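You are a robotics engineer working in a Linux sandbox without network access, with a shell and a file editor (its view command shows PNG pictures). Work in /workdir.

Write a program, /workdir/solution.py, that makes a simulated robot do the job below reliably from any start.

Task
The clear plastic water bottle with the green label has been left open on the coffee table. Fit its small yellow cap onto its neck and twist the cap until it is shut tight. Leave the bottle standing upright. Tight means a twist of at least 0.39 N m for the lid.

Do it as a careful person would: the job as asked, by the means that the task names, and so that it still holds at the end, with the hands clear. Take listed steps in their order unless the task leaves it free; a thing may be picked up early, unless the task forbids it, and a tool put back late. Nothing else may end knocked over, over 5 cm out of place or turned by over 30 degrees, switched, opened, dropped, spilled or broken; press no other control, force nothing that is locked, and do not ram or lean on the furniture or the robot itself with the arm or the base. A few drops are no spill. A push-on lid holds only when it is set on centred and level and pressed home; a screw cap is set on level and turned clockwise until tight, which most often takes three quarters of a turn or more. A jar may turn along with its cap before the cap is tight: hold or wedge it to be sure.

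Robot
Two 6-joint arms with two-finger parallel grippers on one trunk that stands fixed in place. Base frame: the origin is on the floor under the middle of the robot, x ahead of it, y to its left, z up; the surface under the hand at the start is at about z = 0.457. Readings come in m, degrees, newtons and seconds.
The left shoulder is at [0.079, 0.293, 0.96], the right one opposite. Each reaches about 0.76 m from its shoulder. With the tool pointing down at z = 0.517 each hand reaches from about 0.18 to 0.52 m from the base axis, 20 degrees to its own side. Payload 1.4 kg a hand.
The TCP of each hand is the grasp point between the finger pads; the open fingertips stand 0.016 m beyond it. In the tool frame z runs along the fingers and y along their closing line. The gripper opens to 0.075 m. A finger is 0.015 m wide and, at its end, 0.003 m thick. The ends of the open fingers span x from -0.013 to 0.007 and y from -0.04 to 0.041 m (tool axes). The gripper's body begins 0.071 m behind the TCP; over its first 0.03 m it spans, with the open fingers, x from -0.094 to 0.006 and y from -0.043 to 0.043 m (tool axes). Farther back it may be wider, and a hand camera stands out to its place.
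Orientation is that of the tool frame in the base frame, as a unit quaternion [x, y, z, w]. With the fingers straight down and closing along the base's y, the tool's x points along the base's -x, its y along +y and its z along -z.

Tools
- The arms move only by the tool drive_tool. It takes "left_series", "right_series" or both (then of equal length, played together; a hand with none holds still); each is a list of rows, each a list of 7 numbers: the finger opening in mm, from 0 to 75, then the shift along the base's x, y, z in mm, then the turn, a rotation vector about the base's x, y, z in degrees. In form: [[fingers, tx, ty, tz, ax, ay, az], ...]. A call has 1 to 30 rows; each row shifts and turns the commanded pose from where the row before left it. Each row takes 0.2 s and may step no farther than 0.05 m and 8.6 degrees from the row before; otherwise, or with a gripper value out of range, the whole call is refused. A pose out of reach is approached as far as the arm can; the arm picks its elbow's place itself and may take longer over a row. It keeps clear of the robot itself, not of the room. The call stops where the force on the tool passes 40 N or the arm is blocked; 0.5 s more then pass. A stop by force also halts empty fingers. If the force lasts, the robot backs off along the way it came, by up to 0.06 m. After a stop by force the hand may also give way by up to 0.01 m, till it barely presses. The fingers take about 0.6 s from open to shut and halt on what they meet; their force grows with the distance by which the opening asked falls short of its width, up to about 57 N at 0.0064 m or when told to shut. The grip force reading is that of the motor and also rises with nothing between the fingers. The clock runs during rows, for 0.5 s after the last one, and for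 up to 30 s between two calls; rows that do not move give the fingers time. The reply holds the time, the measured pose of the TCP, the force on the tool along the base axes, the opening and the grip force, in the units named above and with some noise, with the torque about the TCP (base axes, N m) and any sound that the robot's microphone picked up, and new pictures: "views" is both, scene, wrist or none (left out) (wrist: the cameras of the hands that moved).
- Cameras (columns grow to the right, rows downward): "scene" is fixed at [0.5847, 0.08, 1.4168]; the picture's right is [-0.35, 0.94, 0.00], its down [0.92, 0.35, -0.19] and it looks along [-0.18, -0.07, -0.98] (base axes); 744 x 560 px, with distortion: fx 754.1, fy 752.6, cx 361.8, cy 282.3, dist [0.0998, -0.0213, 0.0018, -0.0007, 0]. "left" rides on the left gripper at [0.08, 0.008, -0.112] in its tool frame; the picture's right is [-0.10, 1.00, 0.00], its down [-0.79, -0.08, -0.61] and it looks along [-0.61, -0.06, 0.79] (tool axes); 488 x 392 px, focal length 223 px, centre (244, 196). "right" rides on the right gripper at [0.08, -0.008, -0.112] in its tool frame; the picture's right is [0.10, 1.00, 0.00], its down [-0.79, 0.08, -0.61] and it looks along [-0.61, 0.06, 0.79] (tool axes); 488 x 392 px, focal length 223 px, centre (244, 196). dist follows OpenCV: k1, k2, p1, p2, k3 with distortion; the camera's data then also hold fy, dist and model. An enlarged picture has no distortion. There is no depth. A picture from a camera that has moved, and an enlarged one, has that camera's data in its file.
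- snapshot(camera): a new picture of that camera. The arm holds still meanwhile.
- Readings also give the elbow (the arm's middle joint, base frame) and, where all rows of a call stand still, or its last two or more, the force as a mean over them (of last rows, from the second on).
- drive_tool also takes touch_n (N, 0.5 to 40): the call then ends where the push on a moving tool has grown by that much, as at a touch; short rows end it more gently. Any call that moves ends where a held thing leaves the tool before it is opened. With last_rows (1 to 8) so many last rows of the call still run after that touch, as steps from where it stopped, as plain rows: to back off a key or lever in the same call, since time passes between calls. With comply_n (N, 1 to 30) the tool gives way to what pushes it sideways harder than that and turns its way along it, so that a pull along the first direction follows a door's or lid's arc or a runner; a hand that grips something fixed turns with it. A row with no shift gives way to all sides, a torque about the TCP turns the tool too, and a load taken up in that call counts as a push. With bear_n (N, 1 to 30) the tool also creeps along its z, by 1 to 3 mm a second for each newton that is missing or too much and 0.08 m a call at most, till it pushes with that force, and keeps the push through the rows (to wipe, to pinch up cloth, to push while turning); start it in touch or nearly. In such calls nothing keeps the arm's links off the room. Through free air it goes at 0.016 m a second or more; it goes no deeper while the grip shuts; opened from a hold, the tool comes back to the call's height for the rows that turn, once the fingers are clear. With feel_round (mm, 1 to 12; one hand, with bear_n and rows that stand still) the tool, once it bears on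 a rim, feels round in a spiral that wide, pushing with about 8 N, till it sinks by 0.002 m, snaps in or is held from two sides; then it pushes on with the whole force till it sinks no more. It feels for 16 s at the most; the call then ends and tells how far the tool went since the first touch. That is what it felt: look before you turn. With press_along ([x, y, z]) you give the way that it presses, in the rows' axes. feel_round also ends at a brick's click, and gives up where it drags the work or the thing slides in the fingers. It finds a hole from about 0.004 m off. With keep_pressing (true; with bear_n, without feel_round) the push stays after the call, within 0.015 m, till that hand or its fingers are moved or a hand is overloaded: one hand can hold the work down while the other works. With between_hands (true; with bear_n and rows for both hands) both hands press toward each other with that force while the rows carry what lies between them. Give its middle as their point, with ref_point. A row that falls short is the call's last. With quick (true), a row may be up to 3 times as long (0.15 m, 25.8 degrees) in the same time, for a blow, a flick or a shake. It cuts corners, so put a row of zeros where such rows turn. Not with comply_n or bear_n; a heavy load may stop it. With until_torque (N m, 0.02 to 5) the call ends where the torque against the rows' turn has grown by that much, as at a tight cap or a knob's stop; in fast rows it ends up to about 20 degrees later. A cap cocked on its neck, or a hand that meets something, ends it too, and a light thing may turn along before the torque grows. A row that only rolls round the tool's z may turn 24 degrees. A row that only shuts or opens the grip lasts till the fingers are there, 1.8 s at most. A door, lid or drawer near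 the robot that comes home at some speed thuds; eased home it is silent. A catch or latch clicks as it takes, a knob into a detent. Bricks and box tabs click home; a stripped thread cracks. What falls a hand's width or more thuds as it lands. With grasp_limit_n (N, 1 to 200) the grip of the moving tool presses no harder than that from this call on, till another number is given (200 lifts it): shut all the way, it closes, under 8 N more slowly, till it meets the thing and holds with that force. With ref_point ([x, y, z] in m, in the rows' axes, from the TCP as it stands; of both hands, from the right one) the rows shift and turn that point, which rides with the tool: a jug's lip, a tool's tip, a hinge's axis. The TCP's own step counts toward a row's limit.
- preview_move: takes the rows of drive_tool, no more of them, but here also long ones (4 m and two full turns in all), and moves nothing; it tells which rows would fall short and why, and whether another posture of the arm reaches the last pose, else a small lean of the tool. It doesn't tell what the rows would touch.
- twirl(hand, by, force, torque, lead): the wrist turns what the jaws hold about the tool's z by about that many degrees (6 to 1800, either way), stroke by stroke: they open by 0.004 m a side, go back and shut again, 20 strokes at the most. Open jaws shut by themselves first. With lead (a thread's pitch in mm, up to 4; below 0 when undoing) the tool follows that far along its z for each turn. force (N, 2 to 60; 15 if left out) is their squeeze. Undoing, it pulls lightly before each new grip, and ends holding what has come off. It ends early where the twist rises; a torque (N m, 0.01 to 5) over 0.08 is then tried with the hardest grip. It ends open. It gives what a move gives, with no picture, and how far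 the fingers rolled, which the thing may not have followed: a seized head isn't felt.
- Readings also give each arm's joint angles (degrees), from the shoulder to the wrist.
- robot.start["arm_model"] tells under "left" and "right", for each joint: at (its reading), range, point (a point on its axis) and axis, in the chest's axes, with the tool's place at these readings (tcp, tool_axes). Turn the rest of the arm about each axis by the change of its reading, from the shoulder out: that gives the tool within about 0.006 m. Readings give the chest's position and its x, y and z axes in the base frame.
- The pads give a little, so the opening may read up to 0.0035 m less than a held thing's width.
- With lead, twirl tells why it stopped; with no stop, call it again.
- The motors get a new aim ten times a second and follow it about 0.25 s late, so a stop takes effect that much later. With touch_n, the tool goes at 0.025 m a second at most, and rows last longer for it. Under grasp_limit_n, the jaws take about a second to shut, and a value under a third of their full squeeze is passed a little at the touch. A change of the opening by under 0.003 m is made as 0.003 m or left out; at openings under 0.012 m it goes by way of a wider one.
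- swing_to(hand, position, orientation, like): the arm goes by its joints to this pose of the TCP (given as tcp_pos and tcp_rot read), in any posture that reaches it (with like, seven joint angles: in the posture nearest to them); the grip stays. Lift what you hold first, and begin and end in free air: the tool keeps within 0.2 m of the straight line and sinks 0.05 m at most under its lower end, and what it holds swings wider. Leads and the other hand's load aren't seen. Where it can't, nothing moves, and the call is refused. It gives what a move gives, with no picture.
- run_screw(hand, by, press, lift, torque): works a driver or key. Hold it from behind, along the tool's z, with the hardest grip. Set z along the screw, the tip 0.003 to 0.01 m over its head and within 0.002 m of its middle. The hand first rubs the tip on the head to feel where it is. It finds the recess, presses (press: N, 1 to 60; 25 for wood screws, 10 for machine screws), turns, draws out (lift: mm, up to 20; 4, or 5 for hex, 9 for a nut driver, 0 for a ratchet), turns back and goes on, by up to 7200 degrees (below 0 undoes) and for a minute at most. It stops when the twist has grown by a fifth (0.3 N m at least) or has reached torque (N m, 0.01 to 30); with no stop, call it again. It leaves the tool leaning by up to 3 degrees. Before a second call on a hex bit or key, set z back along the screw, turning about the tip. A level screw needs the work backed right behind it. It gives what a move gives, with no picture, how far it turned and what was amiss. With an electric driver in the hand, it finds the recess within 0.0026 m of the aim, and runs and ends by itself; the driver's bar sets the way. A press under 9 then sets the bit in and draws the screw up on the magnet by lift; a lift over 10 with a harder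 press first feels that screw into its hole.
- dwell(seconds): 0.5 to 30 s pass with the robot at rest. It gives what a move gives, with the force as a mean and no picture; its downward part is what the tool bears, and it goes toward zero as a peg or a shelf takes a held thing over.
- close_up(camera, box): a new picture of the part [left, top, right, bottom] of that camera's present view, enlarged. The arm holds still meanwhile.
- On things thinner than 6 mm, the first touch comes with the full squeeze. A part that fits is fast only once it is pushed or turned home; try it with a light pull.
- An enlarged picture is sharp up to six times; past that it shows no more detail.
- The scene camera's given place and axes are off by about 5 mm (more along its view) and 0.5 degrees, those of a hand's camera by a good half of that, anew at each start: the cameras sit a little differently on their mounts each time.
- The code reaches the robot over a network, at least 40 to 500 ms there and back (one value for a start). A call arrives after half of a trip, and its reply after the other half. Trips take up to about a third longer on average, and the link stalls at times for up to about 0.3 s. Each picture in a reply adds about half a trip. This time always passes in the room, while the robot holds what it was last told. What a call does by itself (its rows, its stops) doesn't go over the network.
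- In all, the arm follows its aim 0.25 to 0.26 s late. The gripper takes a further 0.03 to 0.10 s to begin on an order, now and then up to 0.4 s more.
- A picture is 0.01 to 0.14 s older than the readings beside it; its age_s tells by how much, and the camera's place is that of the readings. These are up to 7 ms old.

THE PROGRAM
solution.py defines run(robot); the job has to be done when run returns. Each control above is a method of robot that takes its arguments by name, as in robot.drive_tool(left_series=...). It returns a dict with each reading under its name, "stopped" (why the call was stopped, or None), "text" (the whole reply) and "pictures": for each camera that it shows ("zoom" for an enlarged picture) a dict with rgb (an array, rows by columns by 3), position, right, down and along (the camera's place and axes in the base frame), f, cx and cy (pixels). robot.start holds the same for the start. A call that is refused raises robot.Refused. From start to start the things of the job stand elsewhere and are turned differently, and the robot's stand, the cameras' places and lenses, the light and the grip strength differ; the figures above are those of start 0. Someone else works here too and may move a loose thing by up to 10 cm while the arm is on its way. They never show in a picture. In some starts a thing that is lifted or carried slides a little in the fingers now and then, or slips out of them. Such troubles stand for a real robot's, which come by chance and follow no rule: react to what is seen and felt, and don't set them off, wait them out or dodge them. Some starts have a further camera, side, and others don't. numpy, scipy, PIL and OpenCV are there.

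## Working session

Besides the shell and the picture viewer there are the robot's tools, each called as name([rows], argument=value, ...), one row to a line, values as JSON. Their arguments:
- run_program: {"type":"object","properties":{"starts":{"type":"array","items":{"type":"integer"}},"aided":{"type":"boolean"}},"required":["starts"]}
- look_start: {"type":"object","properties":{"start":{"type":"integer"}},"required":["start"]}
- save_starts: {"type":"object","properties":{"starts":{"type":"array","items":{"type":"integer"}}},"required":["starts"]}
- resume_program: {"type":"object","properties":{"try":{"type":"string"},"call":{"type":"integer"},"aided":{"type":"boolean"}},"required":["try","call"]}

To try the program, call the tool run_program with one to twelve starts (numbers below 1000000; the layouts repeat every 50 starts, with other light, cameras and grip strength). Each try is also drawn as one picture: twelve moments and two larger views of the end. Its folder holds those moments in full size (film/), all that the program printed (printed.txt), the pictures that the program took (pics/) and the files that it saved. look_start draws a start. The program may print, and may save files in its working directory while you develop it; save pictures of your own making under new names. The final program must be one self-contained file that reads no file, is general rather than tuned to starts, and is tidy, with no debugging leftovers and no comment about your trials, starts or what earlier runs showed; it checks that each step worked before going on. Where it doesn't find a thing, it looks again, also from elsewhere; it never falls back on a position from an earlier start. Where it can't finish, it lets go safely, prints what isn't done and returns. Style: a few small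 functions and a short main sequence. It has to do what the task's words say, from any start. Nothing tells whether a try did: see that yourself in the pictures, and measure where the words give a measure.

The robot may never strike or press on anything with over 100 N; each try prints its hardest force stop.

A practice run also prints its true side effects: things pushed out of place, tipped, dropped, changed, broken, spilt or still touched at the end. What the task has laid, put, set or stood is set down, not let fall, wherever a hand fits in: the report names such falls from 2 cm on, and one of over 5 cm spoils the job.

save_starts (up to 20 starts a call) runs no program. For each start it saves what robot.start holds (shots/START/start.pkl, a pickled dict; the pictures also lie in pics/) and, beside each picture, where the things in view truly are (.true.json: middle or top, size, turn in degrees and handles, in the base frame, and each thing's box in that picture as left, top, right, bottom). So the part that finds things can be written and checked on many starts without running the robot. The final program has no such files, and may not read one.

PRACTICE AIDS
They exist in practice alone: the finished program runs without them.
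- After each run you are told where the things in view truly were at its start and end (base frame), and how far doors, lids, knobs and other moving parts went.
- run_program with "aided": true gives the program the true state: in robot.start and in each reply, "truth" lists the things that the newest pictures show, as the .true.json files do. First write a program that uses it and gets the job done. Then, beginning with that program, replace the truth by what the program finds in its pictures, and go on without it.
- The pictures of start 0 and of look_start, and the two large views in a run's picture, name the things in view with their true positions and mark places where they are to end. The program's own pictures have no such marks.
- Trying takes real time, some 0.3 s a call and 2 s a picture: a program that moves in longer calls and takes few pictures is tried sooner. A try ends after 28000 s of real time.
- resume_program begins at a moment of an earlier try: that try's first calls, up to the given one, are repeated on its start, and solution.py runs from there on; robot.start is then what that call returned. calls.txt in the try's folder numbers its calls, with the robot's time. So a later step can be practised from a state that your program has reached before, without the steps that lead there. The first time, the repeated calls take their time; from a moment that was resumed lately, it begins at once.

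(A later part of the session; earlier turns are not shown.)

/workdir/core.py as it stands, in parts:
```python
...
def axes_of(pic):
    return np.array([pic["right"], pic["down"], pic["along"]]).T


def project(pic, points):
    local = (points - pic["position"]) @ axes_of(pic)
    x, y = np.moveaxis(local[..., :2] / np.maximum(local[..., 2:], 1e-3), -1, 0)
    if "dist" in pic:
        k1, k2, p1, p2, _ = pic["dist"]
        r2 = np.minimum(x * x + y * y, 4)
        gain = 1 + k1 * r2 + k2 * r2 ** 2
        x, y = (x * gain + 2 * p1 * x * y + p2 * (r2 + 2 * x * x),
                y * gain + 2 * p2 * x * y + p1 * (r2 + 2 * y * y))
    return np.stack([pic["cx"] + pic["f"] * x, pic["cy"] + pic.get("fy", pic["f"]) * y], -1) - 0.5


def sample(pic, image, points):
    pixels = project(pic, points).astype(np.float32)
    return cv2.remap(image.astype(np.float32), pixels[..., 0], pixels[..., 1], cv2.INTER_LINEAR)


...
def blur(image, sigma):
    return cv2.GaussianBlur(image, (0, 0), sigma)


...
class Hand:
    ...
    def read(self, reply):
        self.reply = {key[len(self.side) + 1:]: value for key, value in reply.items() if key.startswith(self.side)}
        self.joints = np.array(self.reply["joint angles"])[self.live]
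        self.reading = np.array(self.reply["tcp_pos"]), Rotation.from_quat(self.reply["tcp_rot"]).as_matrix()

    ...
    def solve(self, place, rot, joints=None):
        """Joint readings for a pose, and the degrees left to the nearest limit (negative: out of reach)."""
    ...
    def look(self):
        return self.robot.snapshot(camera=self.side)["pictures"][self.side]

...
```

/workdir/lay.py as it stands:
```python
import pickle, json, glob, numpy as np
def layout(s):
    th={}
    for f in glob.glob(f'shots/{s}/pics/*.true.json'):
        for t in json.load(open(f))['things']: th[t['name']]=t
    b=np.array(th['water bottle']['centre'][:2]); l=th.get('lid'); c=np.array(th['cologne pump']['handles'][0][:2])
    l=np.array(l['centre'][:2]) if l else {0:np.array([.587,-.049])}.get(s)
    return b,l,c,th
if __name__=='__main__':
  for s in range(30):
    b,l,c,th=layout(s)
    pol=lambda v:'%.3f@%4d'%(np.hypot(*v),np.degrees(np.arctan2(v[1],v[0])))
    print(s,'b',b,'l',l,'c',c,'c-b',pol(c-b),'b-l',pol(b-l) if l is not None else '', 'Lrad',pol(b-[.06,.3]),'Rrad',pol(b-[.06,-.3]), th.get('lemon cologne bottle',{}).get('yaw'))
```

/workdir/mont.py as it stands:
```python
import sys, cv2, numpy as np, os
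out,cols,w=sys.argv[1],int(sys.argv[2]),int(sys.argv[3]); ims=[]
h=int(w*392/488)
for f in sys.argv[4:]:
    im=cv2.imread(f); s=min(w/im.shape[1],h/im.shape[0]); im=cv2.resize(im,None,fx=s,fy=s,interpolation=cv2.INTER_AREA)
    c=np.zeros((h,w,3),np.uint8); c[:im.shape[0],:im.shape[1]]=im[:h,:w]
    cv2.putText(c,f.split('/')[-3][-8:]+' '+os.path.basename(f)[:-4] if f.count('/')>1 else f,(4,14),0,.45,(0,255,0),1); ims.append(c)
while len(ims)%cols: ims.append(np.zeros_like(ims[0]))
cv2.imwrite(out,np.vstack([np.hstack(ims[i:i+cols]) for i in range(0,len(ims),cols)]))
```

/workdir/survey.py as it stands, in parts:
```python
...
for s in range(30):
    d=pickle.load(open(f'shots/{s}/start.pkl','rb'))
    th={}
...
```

View /workdir/m.png

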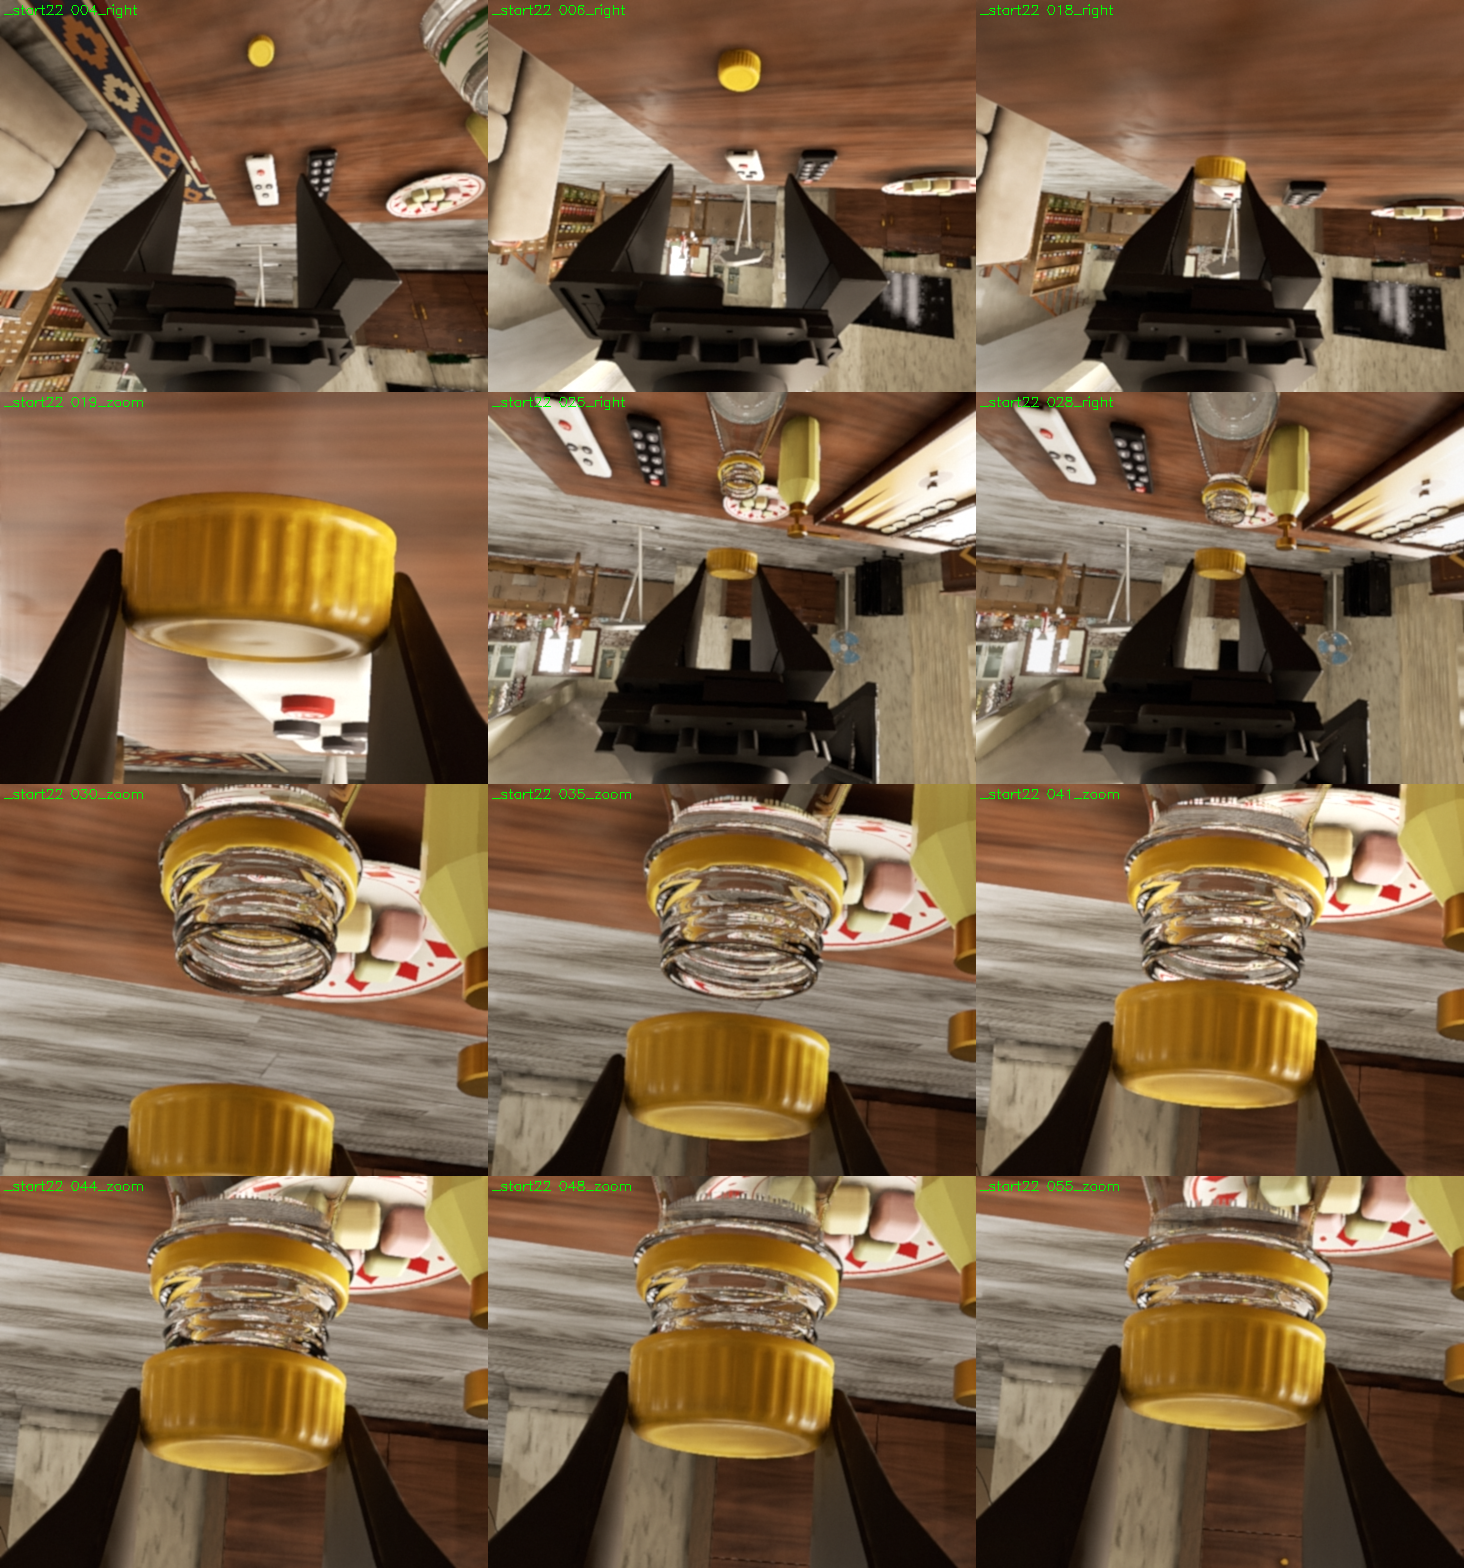

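```bash
cd /workdir; P=runs/007_start22/pics; Q=runs/008_start22/pics; python3 mont.py m.png 3 488 $P/062_right.png $P/065_right.png $P/071_right.png $P/073_left.png $P/078_left.png $P/079_zoom.png $Q/097_left.png $Q/099_zoom.png $Q/111_zoom.png $Q/132_left.png $Q/133_zoom.png $P/080_scene.png
```

```text
(no output)
```

View /workdir/m.png

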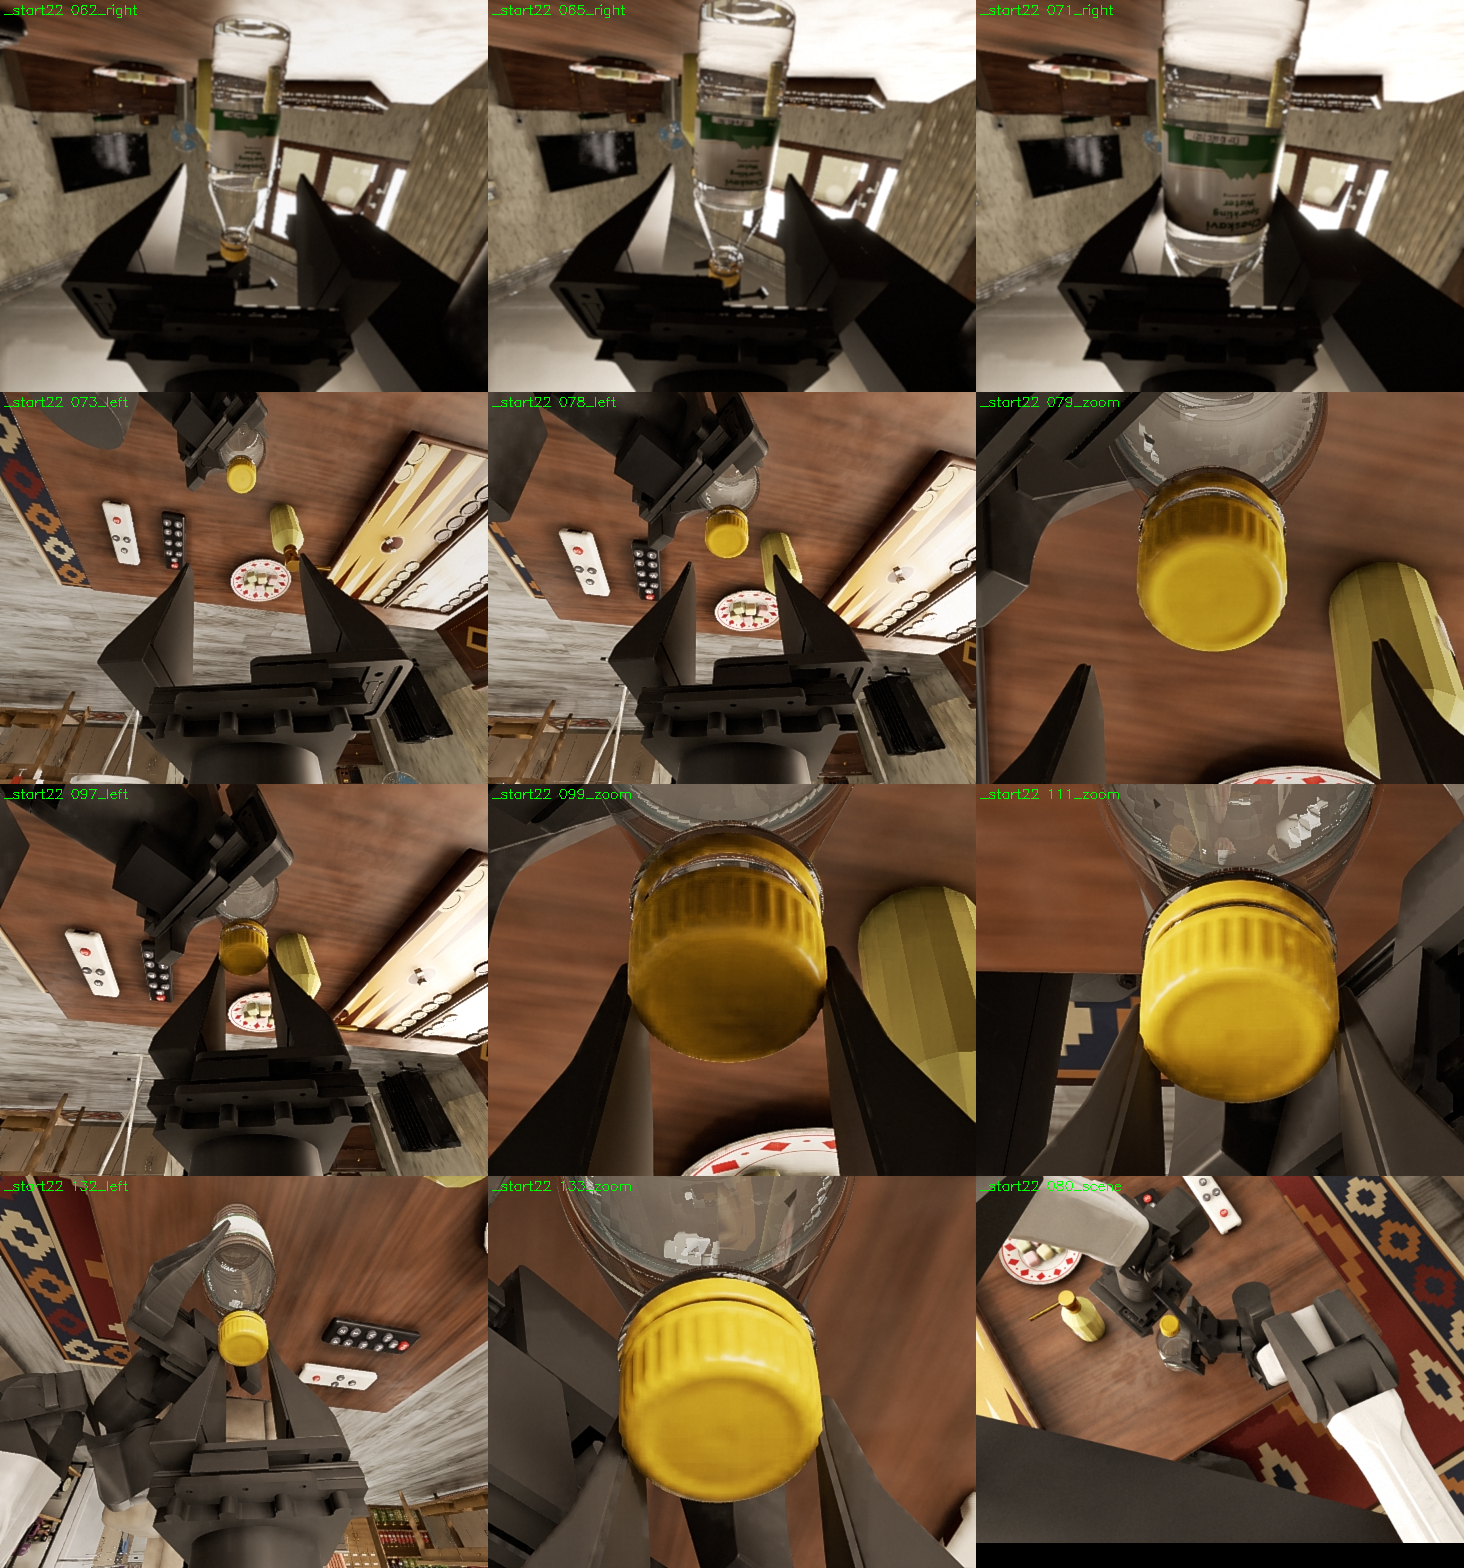

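```bash
cd /workdir; cat > v1.py <<'EOF'
import pickle, numpy as np, cv2, sys
exec(open('core.py').read())
from lay import layout
ims=[]
for s in range(30):
    st=pickle.load(open(f'shots/{s}/start.pkl','rb')); b,l,c,th=layout(s); pic=st['pictures']['scene']
    P=np.r_[b,.657]; u,v=project(pic,P); d=P-pic['position']; sc=pic['f']/np.linalg.norm(d)*.04
    M=np.array([[sc/70,0,u-sc],[0,sc/70,v-sc]]); im=cv2.warpAffine(pic['rgb'],M,(140,140),flags=cv2.INTER_LINEAR|cv2.WARP_INVERSE_MAP)
    cv2.putText(im,'%d e%d f%d'%(s,np.degrees(np.arcsin(-d[2]/np.linalg.norm(d))),pic['f']),(2,12),0,.4,(0,255,0)); ims.append(im[...,::-1])
cv2.imwrite('m.png',np.vstack([np.hstack(ims[i:i+10]) for i in range(0,30,10)]))
for s in range(30):
    st=pickle.load(open(f'shots/{s}/start.pkl','rb'))
    print(s,[ (k,p['rgb'].shape[:2],round(p['f'])) for k,p in st['pictures'].items()], st['pictures']['scene']['position'])
EOF
python3 v1.py
```

```text
0 [('scene', (560, 744), 754), ('right', (392, 488), 223), ('left', (392, 488), 223)] [0.5847 0.08   1.4168]
1 [('scene', (560, 744), 350), ('right', (392, 488), 223), ('left', (392, 488), 223), ('side', (336, 600), 448)] [0.0235 0.0079 1.4881]
2 [('scene', (560, 744), 307), ('right', (392, 488), 223), ('left', (392, 488), 223), ('side', (336, 600), 448)] [ 0.0111 -0.0028  1.4768]
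3 [('scene', (560, 744), 265), ('right', (392, 488), 223), ('left', (392, 488), 223), ('side', (336, 600), 448)] [0.0088 0.0229 1.4785]
4 [('scene', (560, 744), 754), ('right', (392, 488), 223), ('left', (392, 488), 223)] [0.4975 0.0045 1.4327]
5 [('scene', (560, 744), 754), ('right', (392, 488), 223), ('left', (392, 488), 223)] [0.5897 0.0289 1.4089]
6 [('scene', (560, 744), 496), ('right', (392, 488), 223), ('left', (392, 488), 223), ('side', (336, 600), 407)] [ 0.1295 -0.0974  1.4819]
7 [('scene', (560, 744), 754), ('right', (392, 488), 223), ('left', (392, 488), 223), ('side', (336, 600), 448)] [0.2143 0.1734 1.4242]
8 [('scene', (560, 744), 754), ('right', (392, 488), 223), ('left', (392, 488), 223), ('side', (336, 600), 448)] [0.1262 0.1369 1.4465]
9 [('scene', (560, 744), 754), ('right', (392, 488), 223), ('left', (392, 488), 223), ('side', (336, 600), 448)] [0.2284 0.1242 1.4551]
10 [('scene', (560, 744), 754), ('right', (392, 488), 223), ('left', (392, 488), 223), ('side', (336, 600), 440)] [0.1491 0.0953 1.3841]
11 [('scene', (560, 744), 754), ('right', (392, 488), 223), ('left', (392, 488), 223), ('side', (336, 600), 448)] [0.1597 0.0195 1.4132]
12 [('scene', (560, 744), 754), ('right', (392, 488), 223), ('left', (392, 488), 223), ('side', (336, 600), 448)] [0.4348 0.1305 1.4643]
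13 [('scene', (560, 744), 286), ('right', (392, 488), 223), ('left', (392, 488), 223), ('side', (336, 600), 448)] [0.0171 0.0254 1.486 ]
14 [('scene', (560, 744), 293), ('right', (392, 488), 223), ('left', (392, 488), 223), ('side', (336, 600), 448)] [0.0252 0.0276 1.4954]
15 [('scene', (560, 744), 754), ('right', (392, 488), 223), ('left', (392, 488), 223), ('side', (336, 600), 399)] [ 0.0602 -0.016   1.4054]
16 [('scene', (560, 744), 540), ('right', (392, 488), 223), ('left', (392, 488), 223), ('side', (336, 600), 418)] [ 0.3374 -0.1103  1.4688]
17 [('scene', (560, 744), 754), ('right', (392, 488), 223), ('left', (392, 488), 223), ('side', (336, 600), 448)] [ 0.1667 -0.112   1.3633]
18 [('scene', (560, 744), 754), ('right', (392, 488), 223), ('left', (392, 488), 223), ('side', (336, 600), 448)] [0.392  0.1356 1.4363]
19 [('scene', (560, 744), 277), ('right', (392, 488), 223), ('left', (392, 488), 223), ('side', (336, 600), 448)] [ 0.0061 -0.0236  1.4768]
20 [('scene', (560, 744), 754), ('right', (392, 488), 223), ('left', (392, 488), 223), ('side', (336, 600), 448)] [0.2305 0.1301 1.4637]
21 [('scene', (560, 744), 752), ('right', (392, 488), 223), ('left', (392, 488), 223), ('side', (336, 600), 404)] [ 0.259  -0.1081  1.3937]
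22 [('scene', (560, 744), 754), ('right', (392, 488), 223), ('left', (392, 488), 223), ('side', (336, 600), 382)] [ 0.152  -0.0245  1.4224]
23 [('scene', (560, 744), 361), ('right', (392, 488), 223), ('left', (392, 488), 223), ('side', (336, 600), 448)] [ 2.5300e-02 -3.0000e-04  1.4895e+00]
24 [('scene', (560, 744), 282), ('right', (392, 488), 223), ('left', (392, 488), 223), ('side', (336, 600), 448)] [0.0053 0.0264 1.4772]
25 [('scene', (560, 744), 534), ('right', (392, 488), 223), ('left', (392, 488), 223), ('side', (336, 600), 448)] [0.1296 0.0658 1.4694]
26 [('scene', (560, 744), 754), ('right', (392, 488), 223), ('left', (392, 488), 223), ('side', (336, 600), 389)] [ 0.2612 -0.1379  1.4524]
27 [('scene', (560, 744), 754), ('right', (392, 488), 223), ('left', (392, 488), 223)] [0.478  0.1959 1.4248]
28 [('scene', (560, 744), 295), ('right', (392, 488), 223), ('left', (392, 488), 223), ('side', (336, 600), 448)] [ 0.0105 -0.0089  1.4769]
29 [('scene', (560, 744), 336), ('right', (392, 488), 223), ('left', (392, 488), 223), ('side', (336, 600), 445)] [0.0051 0.0273 1.4751]
```

View /workdir/m.png

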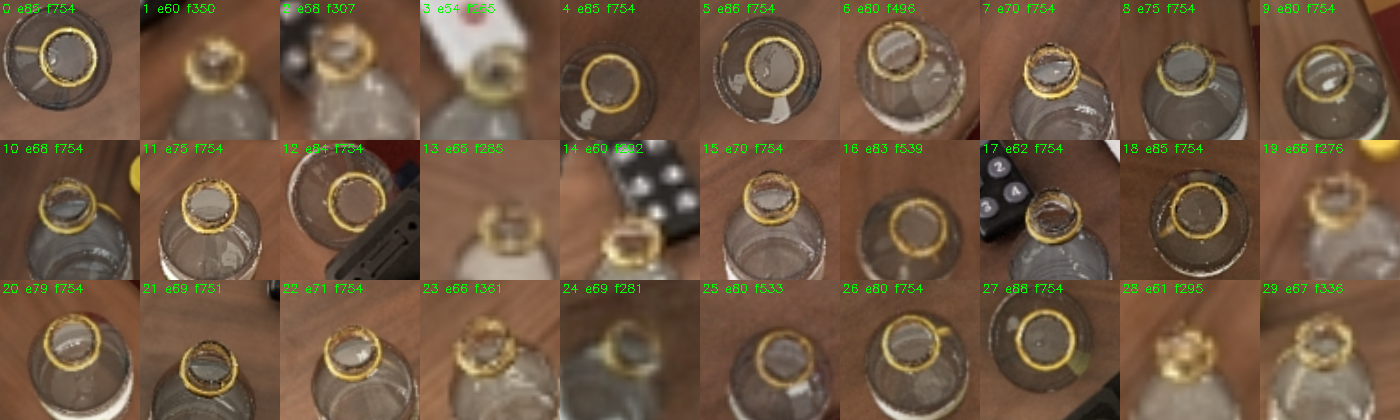

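```bash
cd /workdir; cat > v2.py <<'EOF'
import pickle, numpy as np, cv2, sys
exec(open('core.py').read())
from lay import layout
ims=[];ims2=[];ims3=[]
def crop(pic,P,half,n=230):
    u,v=project(pic,P); d=P-pic['position']; sc=pic['f']/np.linalg.norm(d)*half
    M=np.array([[sc/n*2,0,u-sc],[0,sc/n*2,v-sc]]); return cv2.warpAffine(pic['rgb'],M,(n,n),flags=cv2.INTER_LINEAR|cv2.WARP_INVERSE_MAP)[...,::-1].copy()
for s in (3,6,12,13,14,28):
    log=pickle.load(open(f'runs/010_start{s}/log.pkl','rb')); b,l,c,th=layout(s); pic=log[-1][2]['pictures']['zoom']
    if l is None: l=np.array([.516,.021])
    print(s,pic['f'])
    ims.append(crop(pic,np.r_[b,.657],.05)); ims2.append(crop(pic,np.r_[l,.463],.05)); ims3.append(crop(pic,np.r_[c,.63],.05))
cv2.imwrite('m.png',np.vstack([np.hstack(ims),np.hstack(ims2),np.hstack(ims3)]))
rows=[]
for side in ('right','left'):
  ims=[]
  for s in range(20):
    st=pickle.load(open(f'shots/{s}/start.pkl','rb')); pic=st['pictures'][side]; p=np.array(st[side+'_tcp_pos']); R=Rotation.from_quat(st[side+'_tcp_rot']).as_matrix()
    if s<3: print(side,(pic['position']-p)@R, axes_of(pic).T@R, st[side+'_width'], pic['f'],pic['cx'],pic['cy'],pic.get('dist'))
    two=[]
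    for y in (-1,1):
        im=crop(pic,p+R@[.005,y*.0385,.016],.012,70); im=np.clip((im/255.)**.6*255,0,255).astype(np.uint8); cv2.drawMarker(im,(35,35),(0,255,0),0,8); two.append(im)
    ims.append(np.hstack(two))
  rows+= [np.hstack(ims[:10]),np.hstack(ims[10:])]
cv2.imwrite('m1.png',np.vstack(rows))
EOF
python3 v2.py
```

```text
3 823.3
6 894.4
12 768.5
13 815.8
14 768.2
28 939.2
right [ 0.07983313 -0.00756432 -0.11168282] [[ 9.62195118e-02  9.95344083e-01 -1.48779585e-04]
 [-7.87098355e-01  7.60774739e-02 -6.12154113e-01]
 [-6.09256917e-01  5.90582747e-02  7.90842291e-01]] 0.0749 223.0 244.0 196.0 None
right [ 0.07994843 -0.00772563 -0.11166527] [[ 0.09699166  0.99522618  0.00166316]
 [-0.78793175  0.07776261 -0.61072909]
 [-0.60808722  0.05798277  0.79178778]] 0.075 223.0 244.0 196.0 None
right [ 0.08034006 -0.00786909 -0.11168927] [[ 0.09751362  0.99530911  0.00106824]
 [-0.78562679  0.07770721 -0.61381241]
 [-0.61090359  0.05894064  0.78945142]] 0.075 223.0 244.0 196.0 None
left [ 0.0805104   0.0080672  -0.11150124] [[-9.69226114e-02  9.95316959e-01  5.47141321e-04]
 [-7.87119967e-01 -7.63100250e-02 -6.12091650e-01]
 [-6.09092185e-01 -5.97308613e-02  7.90753776e-01]] 0.0749 223.0 244.0 196.0 None
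left [ 0.07945425  0.00796862 -0.1115729 ] [[-0.09770008  0.99520011  0.003162  ]
 [-0.78685544 -0.07531684 -0.61252044]
 [-0.60934223 -0.06233665  0.79048387]] 0.075 223.0 244.0 196.0 None
left [ 0.07929545  0.0082335  -0.11192829] [[-0.09796849  0.99524253 -0.00121947]
 [-0.78704972 -0.07823703 -0.61189006]
 [-0.60913664 -0.05894539  0.79091347]] 0.075 223.0 244.0 196.0 None
```

View /workdir/m.png

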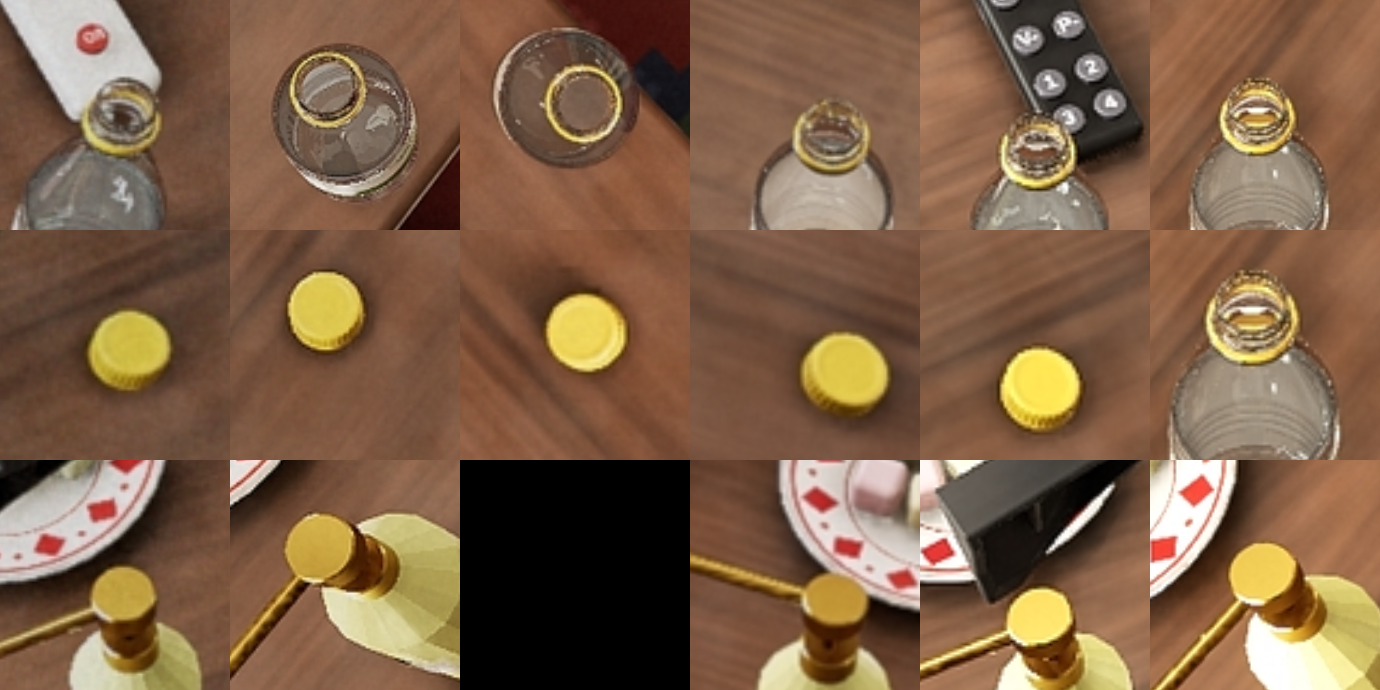

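View /workdir/m1.png

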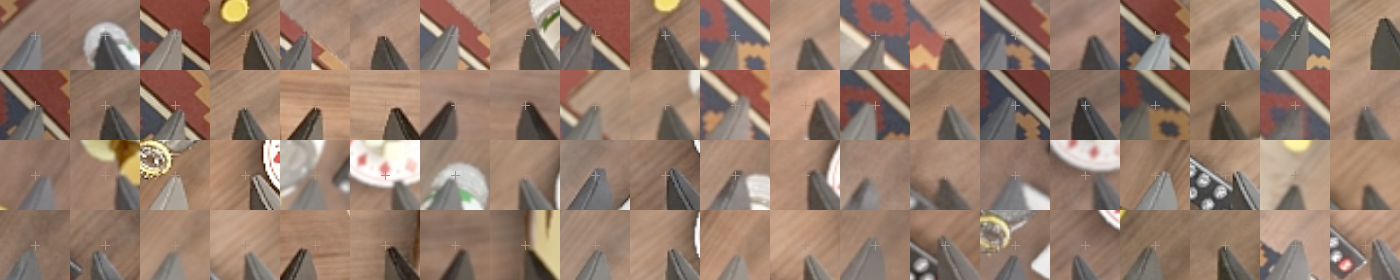

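```bash
cd /workdir; cat > v3.py <<'EOF'
import pickle, numpy as np, cv2, sys
exec(open('core.py').read())
# mean edge picture of the fingers, each picture aligned by ECC-like search
out=[]
for side in ('right','left'):
    G=[]
    for s in range(30):
        st=pickle.load(open(f'shots/{s}/start.pkl','rb')); pic=st['pictures'][side]
        im=cv2.resize(pic['rgb'][140:260,130:360],None,fx=5,fy=5,interpolation=cv2.INTER_CUBIC)
        G.append(im)
    out.append(np.vstack([G[12],G[13]]) if side=='right' else np.vstack([G[12],G[6]]))
im=np.hstack([o for o in out]); im=np.clip((im/255.)**.7*255,0,255).astype(np.uint8)
cv2.imwrite('m.png',cv2.resize(im[...,::-1],None,fx=.65,fy=.65,interpolation=cv2.INTER_AREA))
EOF
python3 v3.py
```

```text
(no output)
```

View /workdir/m.png

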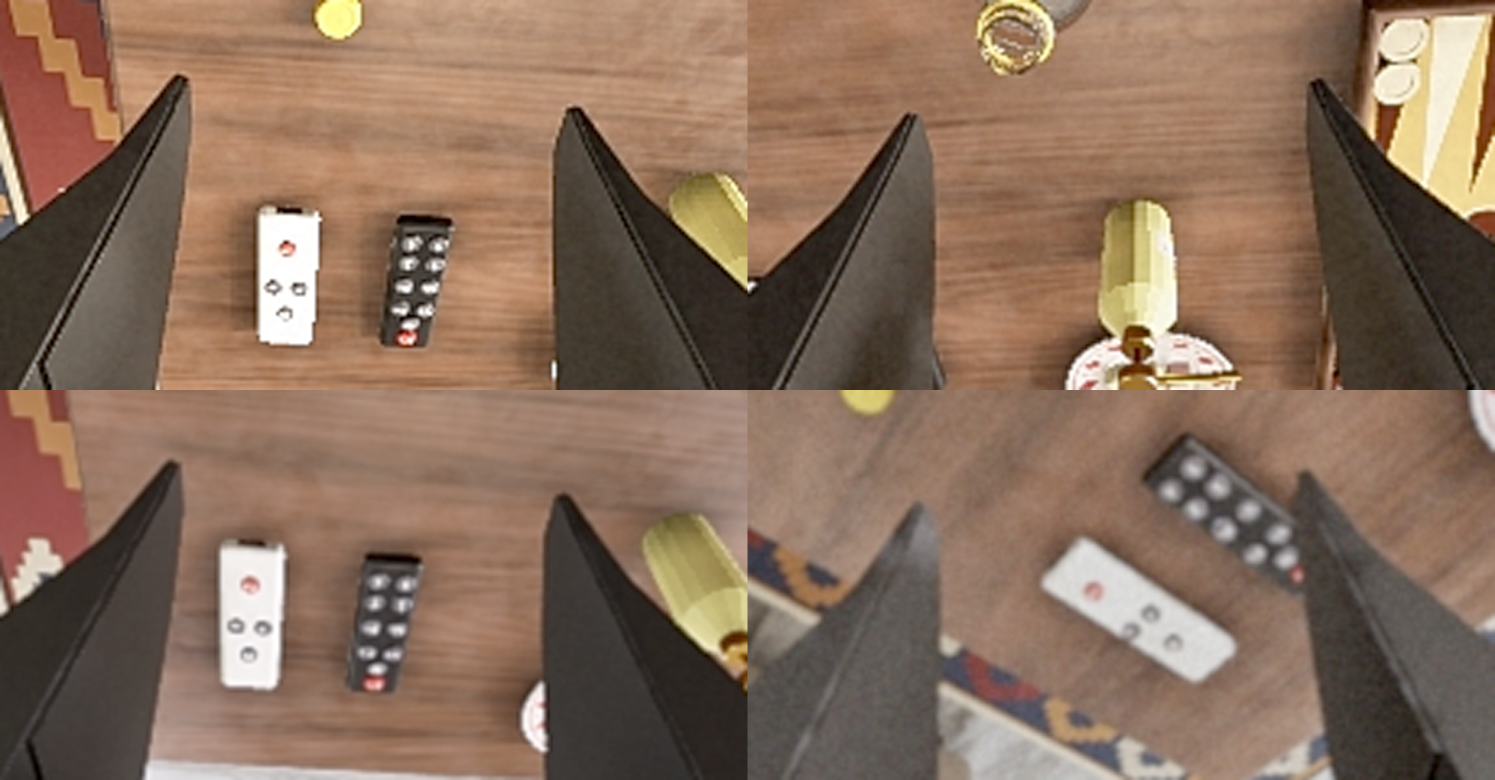

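```bash
cd /workdir; cat > vis.py <<'EOF'
def unit(vectors):
    return vectors / (np.linalg.norm(vectors, axis=-1, keepdims=True) + 1e-12)


def edge_normals(points, eye):
    return unit(np.cross(np.gradient(points, axis=-2), points - eye))


def fit_edges(pic, image, outline, start, reaches, freedom):
    """Shift and turn (six numbers) that lay an outline on the picture's edges, and the share of it that fits."""
    pose, prior = np.array(start, float), np.diag(np.array(freedom, float) ** -2)
    for reach in reaches:
        points, normals = outline(pose)
        steps = np.linspace(-reach, reach, 25)
        fall = -np.gradient(sample(pic, image, points[:, None] + steps[:, None] * normals[:, None]), axis=1)
        fall = np.linalg.norm(fall, axis=-1) if image.ndim == 3 else fall.clip(0)
        peak = (fall - 0.6 * fall.max(1, keepdims=True)).clip(0) + 1e-9
        offset, trust = peak @ steps / peak.sum(1), np.minimum(fall.max(1) / (np.median(fall.max(1)) + 1e-9), 1)
        jac, step = np.c_[normals, np.cross(points - pose[:3], normals)], np.zeros(6)
        for _ in range(5):
            weight = trust / ((reach / 4) ** 2 + (offset - jac @ step) ** 2)
            step = np.linalg.solve(jac.T * weight @ jac + prior, jac.T @ (weight * offset) + prior @ (start - pose))
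        pose += step
    return pose, np.mean(trust * (abs(offset - jac @ step) < reach / 3))
EOF
cat > v4.py <<'EOF'
import pickle, numpy as np, cv2, sys
exec(open('core.py').read()); exec(open('vis.py').read())
np.set_printoptions(suppress=True,precision=1,linewidth=200)
data=[]
for s in range(30):
    st=pickle.load(open(f'shots/{s}/start.pkl','rb'))
    for side in ('right','left'):
        pic=st['pictures'][side]; p=np.array(st[side+'_tcp_pos']); R=Rotation.from_quat(st[side+'_tcp_rot']).as_matrix()
        r,d,a=(R.T@axes_of(pic)).T
        data.append(dict(pic,position=(pic['position']-p)@R,right=r,down=d,along=a,s=s,side=side))
pic=data[24]
def back(u,v,ax,val):
    u=130+u/3.25; v=140+v/3.25; ray=axes_of(pic)@[(u-244)/223,(v-196)/223,1]; t=(val-pic['position'][ax])/ray[ax]; return (pic['position']+t*ray)*1000
for uv in [(0,237),(115,152),(175,78),(580,110),(633,196),(747,293)]: print(uv,back(*uv,0,.006))
for uv in [(181,75),(190,87),(191,118),(157,388)]: print(uv,back(*uv,1,-.0375))
for uv in [(574,107),(562,120),(555,152),(553,388)]: print(uv,back(*uv,1,.0375))
EOF
python3 v4.py
```

```text
(0, 237) [  6.  -52.7 -36. ]
(115, 152) [  6.  -42.8 -13.9]
(175, 78) [  6.  -38.3  11.4]
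(580, 110) [ 6.  42.1 12.4]
(633, 196) [  6.   45.1 -14.9]
(747, 293) [  6.   56.2 -36.6]
(181, 75) [  5.9 -37.5  12.9]
(190, 87) [ -0.9 -37.5  20. ]
(191, 118) [ -8.1 -37.5  19.1]
(157, 388) [-43.  -37.5 -24.4]
(574, 107) [11.5 37.5  4. ]
(562, 120) [ 6.  37.5  8. ]
(555, 152) [-0.7 37.5  6.5]
(553, 388) [-30.   37.5 -28.5]
```

```bash
cd /workdir; cat >> v4.py <<'EOF'
F=np.array([[6,54.5,-36],[6,44,-14.5],[6,40,12],[-4.5,37.5,13],[-36,37.5,-26]])/1000
t=np.linspace(.1,.9,9)[:,None]
def fingers(F,eye):
    lines=np.array([(a+t*(b-a))[::-sg]*[1,sg,1] for sg in (1,-1) for a,b in (F[[0,1]],F[[1,2]],F[[3,4]])])
    return lines.reshape(-1,3), edge_normals(lines,eye).reshape(-1,3)
def mount(pic,F):
    pts,nrm=fingers(F,pic['position']); img=blur(np.log(pic['rgb']+20.),.7)
    g=np.mgrid[-9:10,-9:10,-4:5:4].reshape(3,-1).T/1000@axes_of(pic).T
    c=pts+g[:,None]; sc=np.minimum(np.linalg.norm(sample(pic,img,c+.001*nrm)-sample(pic,img,c-.001*nrm),axis=-1),.5).mean(1)
    st=np.r_[g[sc.argmax()],0,0,0]
    pose,q=fit_edges(pic,img,lambda p:(pts+p[:3],nrm),st,(.002,.0015,.0015),[.005]*3+[1e-6]*3)
    return pose[:3],q
for it in range(4):
    res=[mount(p,F) for p in data]; T=np.array([r[0] for r in res]); Q=np.array([r[1] for r in res])
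    print(it,'mean',T.mean(0)*1000,'R',T[::2].mean(0)*1000,'L',T[1::2].mean(0)*1000,'sd',T.std(0)*1000,'q',Q.mean().round(2),Q.min().round(2))
    # measured edge rays
    meas=[]
    for p,tt in zip(data,T):
        pts,nrm=fingers(F,p['position']); img=blur(np.log(p['rgb']+20.),.7); steps=np.linspace(-.002,.002,25)
        fall=np.linalg.norm(np.gradient(sample(p,img,(pts+tt)[:,None]+steps[:,None]*nrm[:,None]),axis=1),axis=-1)
        peak=(fall-.6*fall.max(1,keepdims=True)).clip(0)+1e-9; meas.append((pts+tt+(peak@steps/peak.sum(1))[:,None]*nrm))
    free=np.array([[0,1,0],[0,1,1],[0,1,0],[1,0,0],[1,0,0]],bool); free[3,2]=free[4,2]=False
    def resid(x):
        F2=F.copy(); F2[free]=x[:free.sum()]; TT=x[free.sum():].reshape(-1,3); r=[]
        for p,m,tt in zip(data,meas,TT):
            pts,nrm=fingers(F2,p['position']-tt); r.append(((m-pts-tt)*nrm).sum(1))
        return np.r_[np.concatenate(r),TT.mean(0)*100]*1000
    o=least_squares(resid,np.r_[F[free],T.ravel()],loss='cauchy',f_scale=.4,x_scale=.001,max_nfev=8); F[free]=o.x[:free.sum()]
    print(F*1000,np.median(abs(o.fun))); print(np.median(o.fun[:-3].reshape(60,6,9),0))
res=[mount(p,F) for p in data]; ims=[]
for p,(tt,q) in list(zip(data,res)):
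    im=np.clip((cv2.resize(p['rgb'][140:240,140:350],None,fx=1.2,fy=1.2)/255.)**.6*255,0,255).astype(np.uint8)
    for u,v in project(p,fingers(F,p['position'])[0]+tt): im[int((v+.5-140)*1.2)%120,int((u+.5-140)*1.2)%252]=(0,255,0)
    cv2.putText(im,'%d %.2f %s'%(p['s'],q,np.round(tt*1000)),(2,12),0,.4,(0,255,0)); ims.append(im[...,::-1])
cv2.imwrite('m.png',np.vstack([np.hstack(ims[i:i+6]) for i in range(0,60,6)]))
EOF
time python3 v4.py | tail -56
```

```text
(181, 75) [  5.9 -37.5  12.9]
(190, 87) [ -0.9 -37.5  20. ]
(191, 118) [ -8.1 -37.5  19.1]
(157, 388) [-43.  -37.5 -24.4]
(574, 107) [11.5 37.5  4. ]
(562, 120) [ 6.  37.5  8. ]
(555, 152) [-0.7 37.5  6.5]
(553, 388) [-30.   37.5 -28.5]
0 mean [0.7 0.2 1.8] R [ 1.  -0.   1.6] L [0.3 0.4 2. ] sd [2.8 1.9 3.4] q 0.69 0.32
[[  6.   54.4 -36. ]
 [  6.   44.6 -13. ]
 [  6.   39.8  12. ]
 [ -7.9  37.5  13. ]
 [-35.5  37.5 -26. ]] 0.16226872214727073
[[-0.1 -0.1 -0.  -0.1 -0.  -0.   0.  -0.  -0.1]
 [-0.2 -0.2 -0.1 -0.1 -0.1 -0.1 -0.1 -0.1 -0. ]
 [-0.2 -0.2 -0.1 -0.   0.   0.1 -0.  -0.2 -0.3]
 [ 0.   0.   0.   0.   0.1  0.  -0.   0.   0. ]
 [ 0.   0.1  0.1  0.1  0.1  0.1  0.1  0.2  0.2]
 [-0.1  0.   0.2  0.4  0.2  0.2  0.1  0.  -0.1]]
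1 mean [0.7 0.2 0.1] R [ 1.1 -0.1 -0.1] L [0.3 0.5 0.3] sd [2.8 1.9 3.3] q 0.75 0.48
[[  6.   54.1 -36. ]
 [  6.   44.4 -13.2]
 [  6.   39.6  12. ]
 [ -8.8  37.5  13. ]
 [-35.4  37.5 -26. ]] 0.15990828279070732
[[-0.  -0.  -0.  -0.1 -0.  -0.  -0.  -0.  -0.1]
 [-0.2 -0.2 -0.1 -0.1 -0.1 -0.1 -0.  -0.1 -0.1]
 [-0.3 -0.2 -0.1 -0.   0.   0.1  0.  -0.1 -0.3]
 [ 0.   0.   0.1  0.   0.1  0.1  0.   0.   0. ]
 [ 0.1  0.1  0.1  0.1  0.1  0.   0.1  0.2  0.2]
 [-0.   0.1  0.2  0.2  0.1  0.1  0.1  0.  -0.1]]
2 mean [1.  0.2 0. ] R [ 1.4 -0.1 -0.2] L [0.5 0.5 0.2] sd [2.8 1.9 3.3] q 0.74 0.48
[[  6.   54.  -36. ]
 [  6.   44.4 -13.2]
 [  6.   39.6  12. ]
 [ -9.   37.5  13. ]
 [-35.6  37.5 -26. ]] 0.1617140005027012
[[-0.  -0.  -0.  -0.1 -0.  -0.  -0.  -0.  -0.1]
 [-0.2 -0.2 -0.1 -0.1 -0.1 -0.1 -0.1 -0.1 -0.1]
 [-0.3 -0.2 -0.1 -0.1  0.   0.1  0.  -0.1 -0.3]
 [ 0.   0.   0.   0.1  0.   0.1  0.   0.   0. ]
 [ 0.   0.1  0.1  0.1  0.1  0.1  0.1  0.2  0.2]
 [-0.   0.1  0.2  0.2  0.1  0.2  0.1  0.  -0.1]]
3 mean [ 1.   0.2 -0.1] R [ 1.5 -0.1 -0.3] L [0.6 0.5 0.1] sd [2.8 1.9 3.3] q 0.74 0.46
[[  6.   54.1 -36. ]
 [  6.   44.4 -13.1]
 [  6.   39.6  12. ]
 [ -9.1  37.5  13. ]
 [-35.6  37.5 -26. ]] 0.1594474470019149
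[[-0.  -0.  -0.  -0.1 -0.  -0.  -0.  -0.  -0.1]
 [-0.2 -0.2 -0.1 -0.1 -0.1 -0.1 -0.1 -0.1 -0.1]
 [-0.3 -0.2 -0.1 -0.1 -0.   0.   0.  -0.1 -0.3]
 [ 0.   0.   0.1  0.   0.1  0.1  0.   0.   0. ]
 [ 0.   0.1  0.1  0.1  0.1  0.   0.1  0.2  0.2]
 [-0.1  0.1  0.2  0.3  0.1  0.1  0.1  0.  -0.1]]
real	0m33.723s
user	0m38.127s
sys	0m0.384s
```

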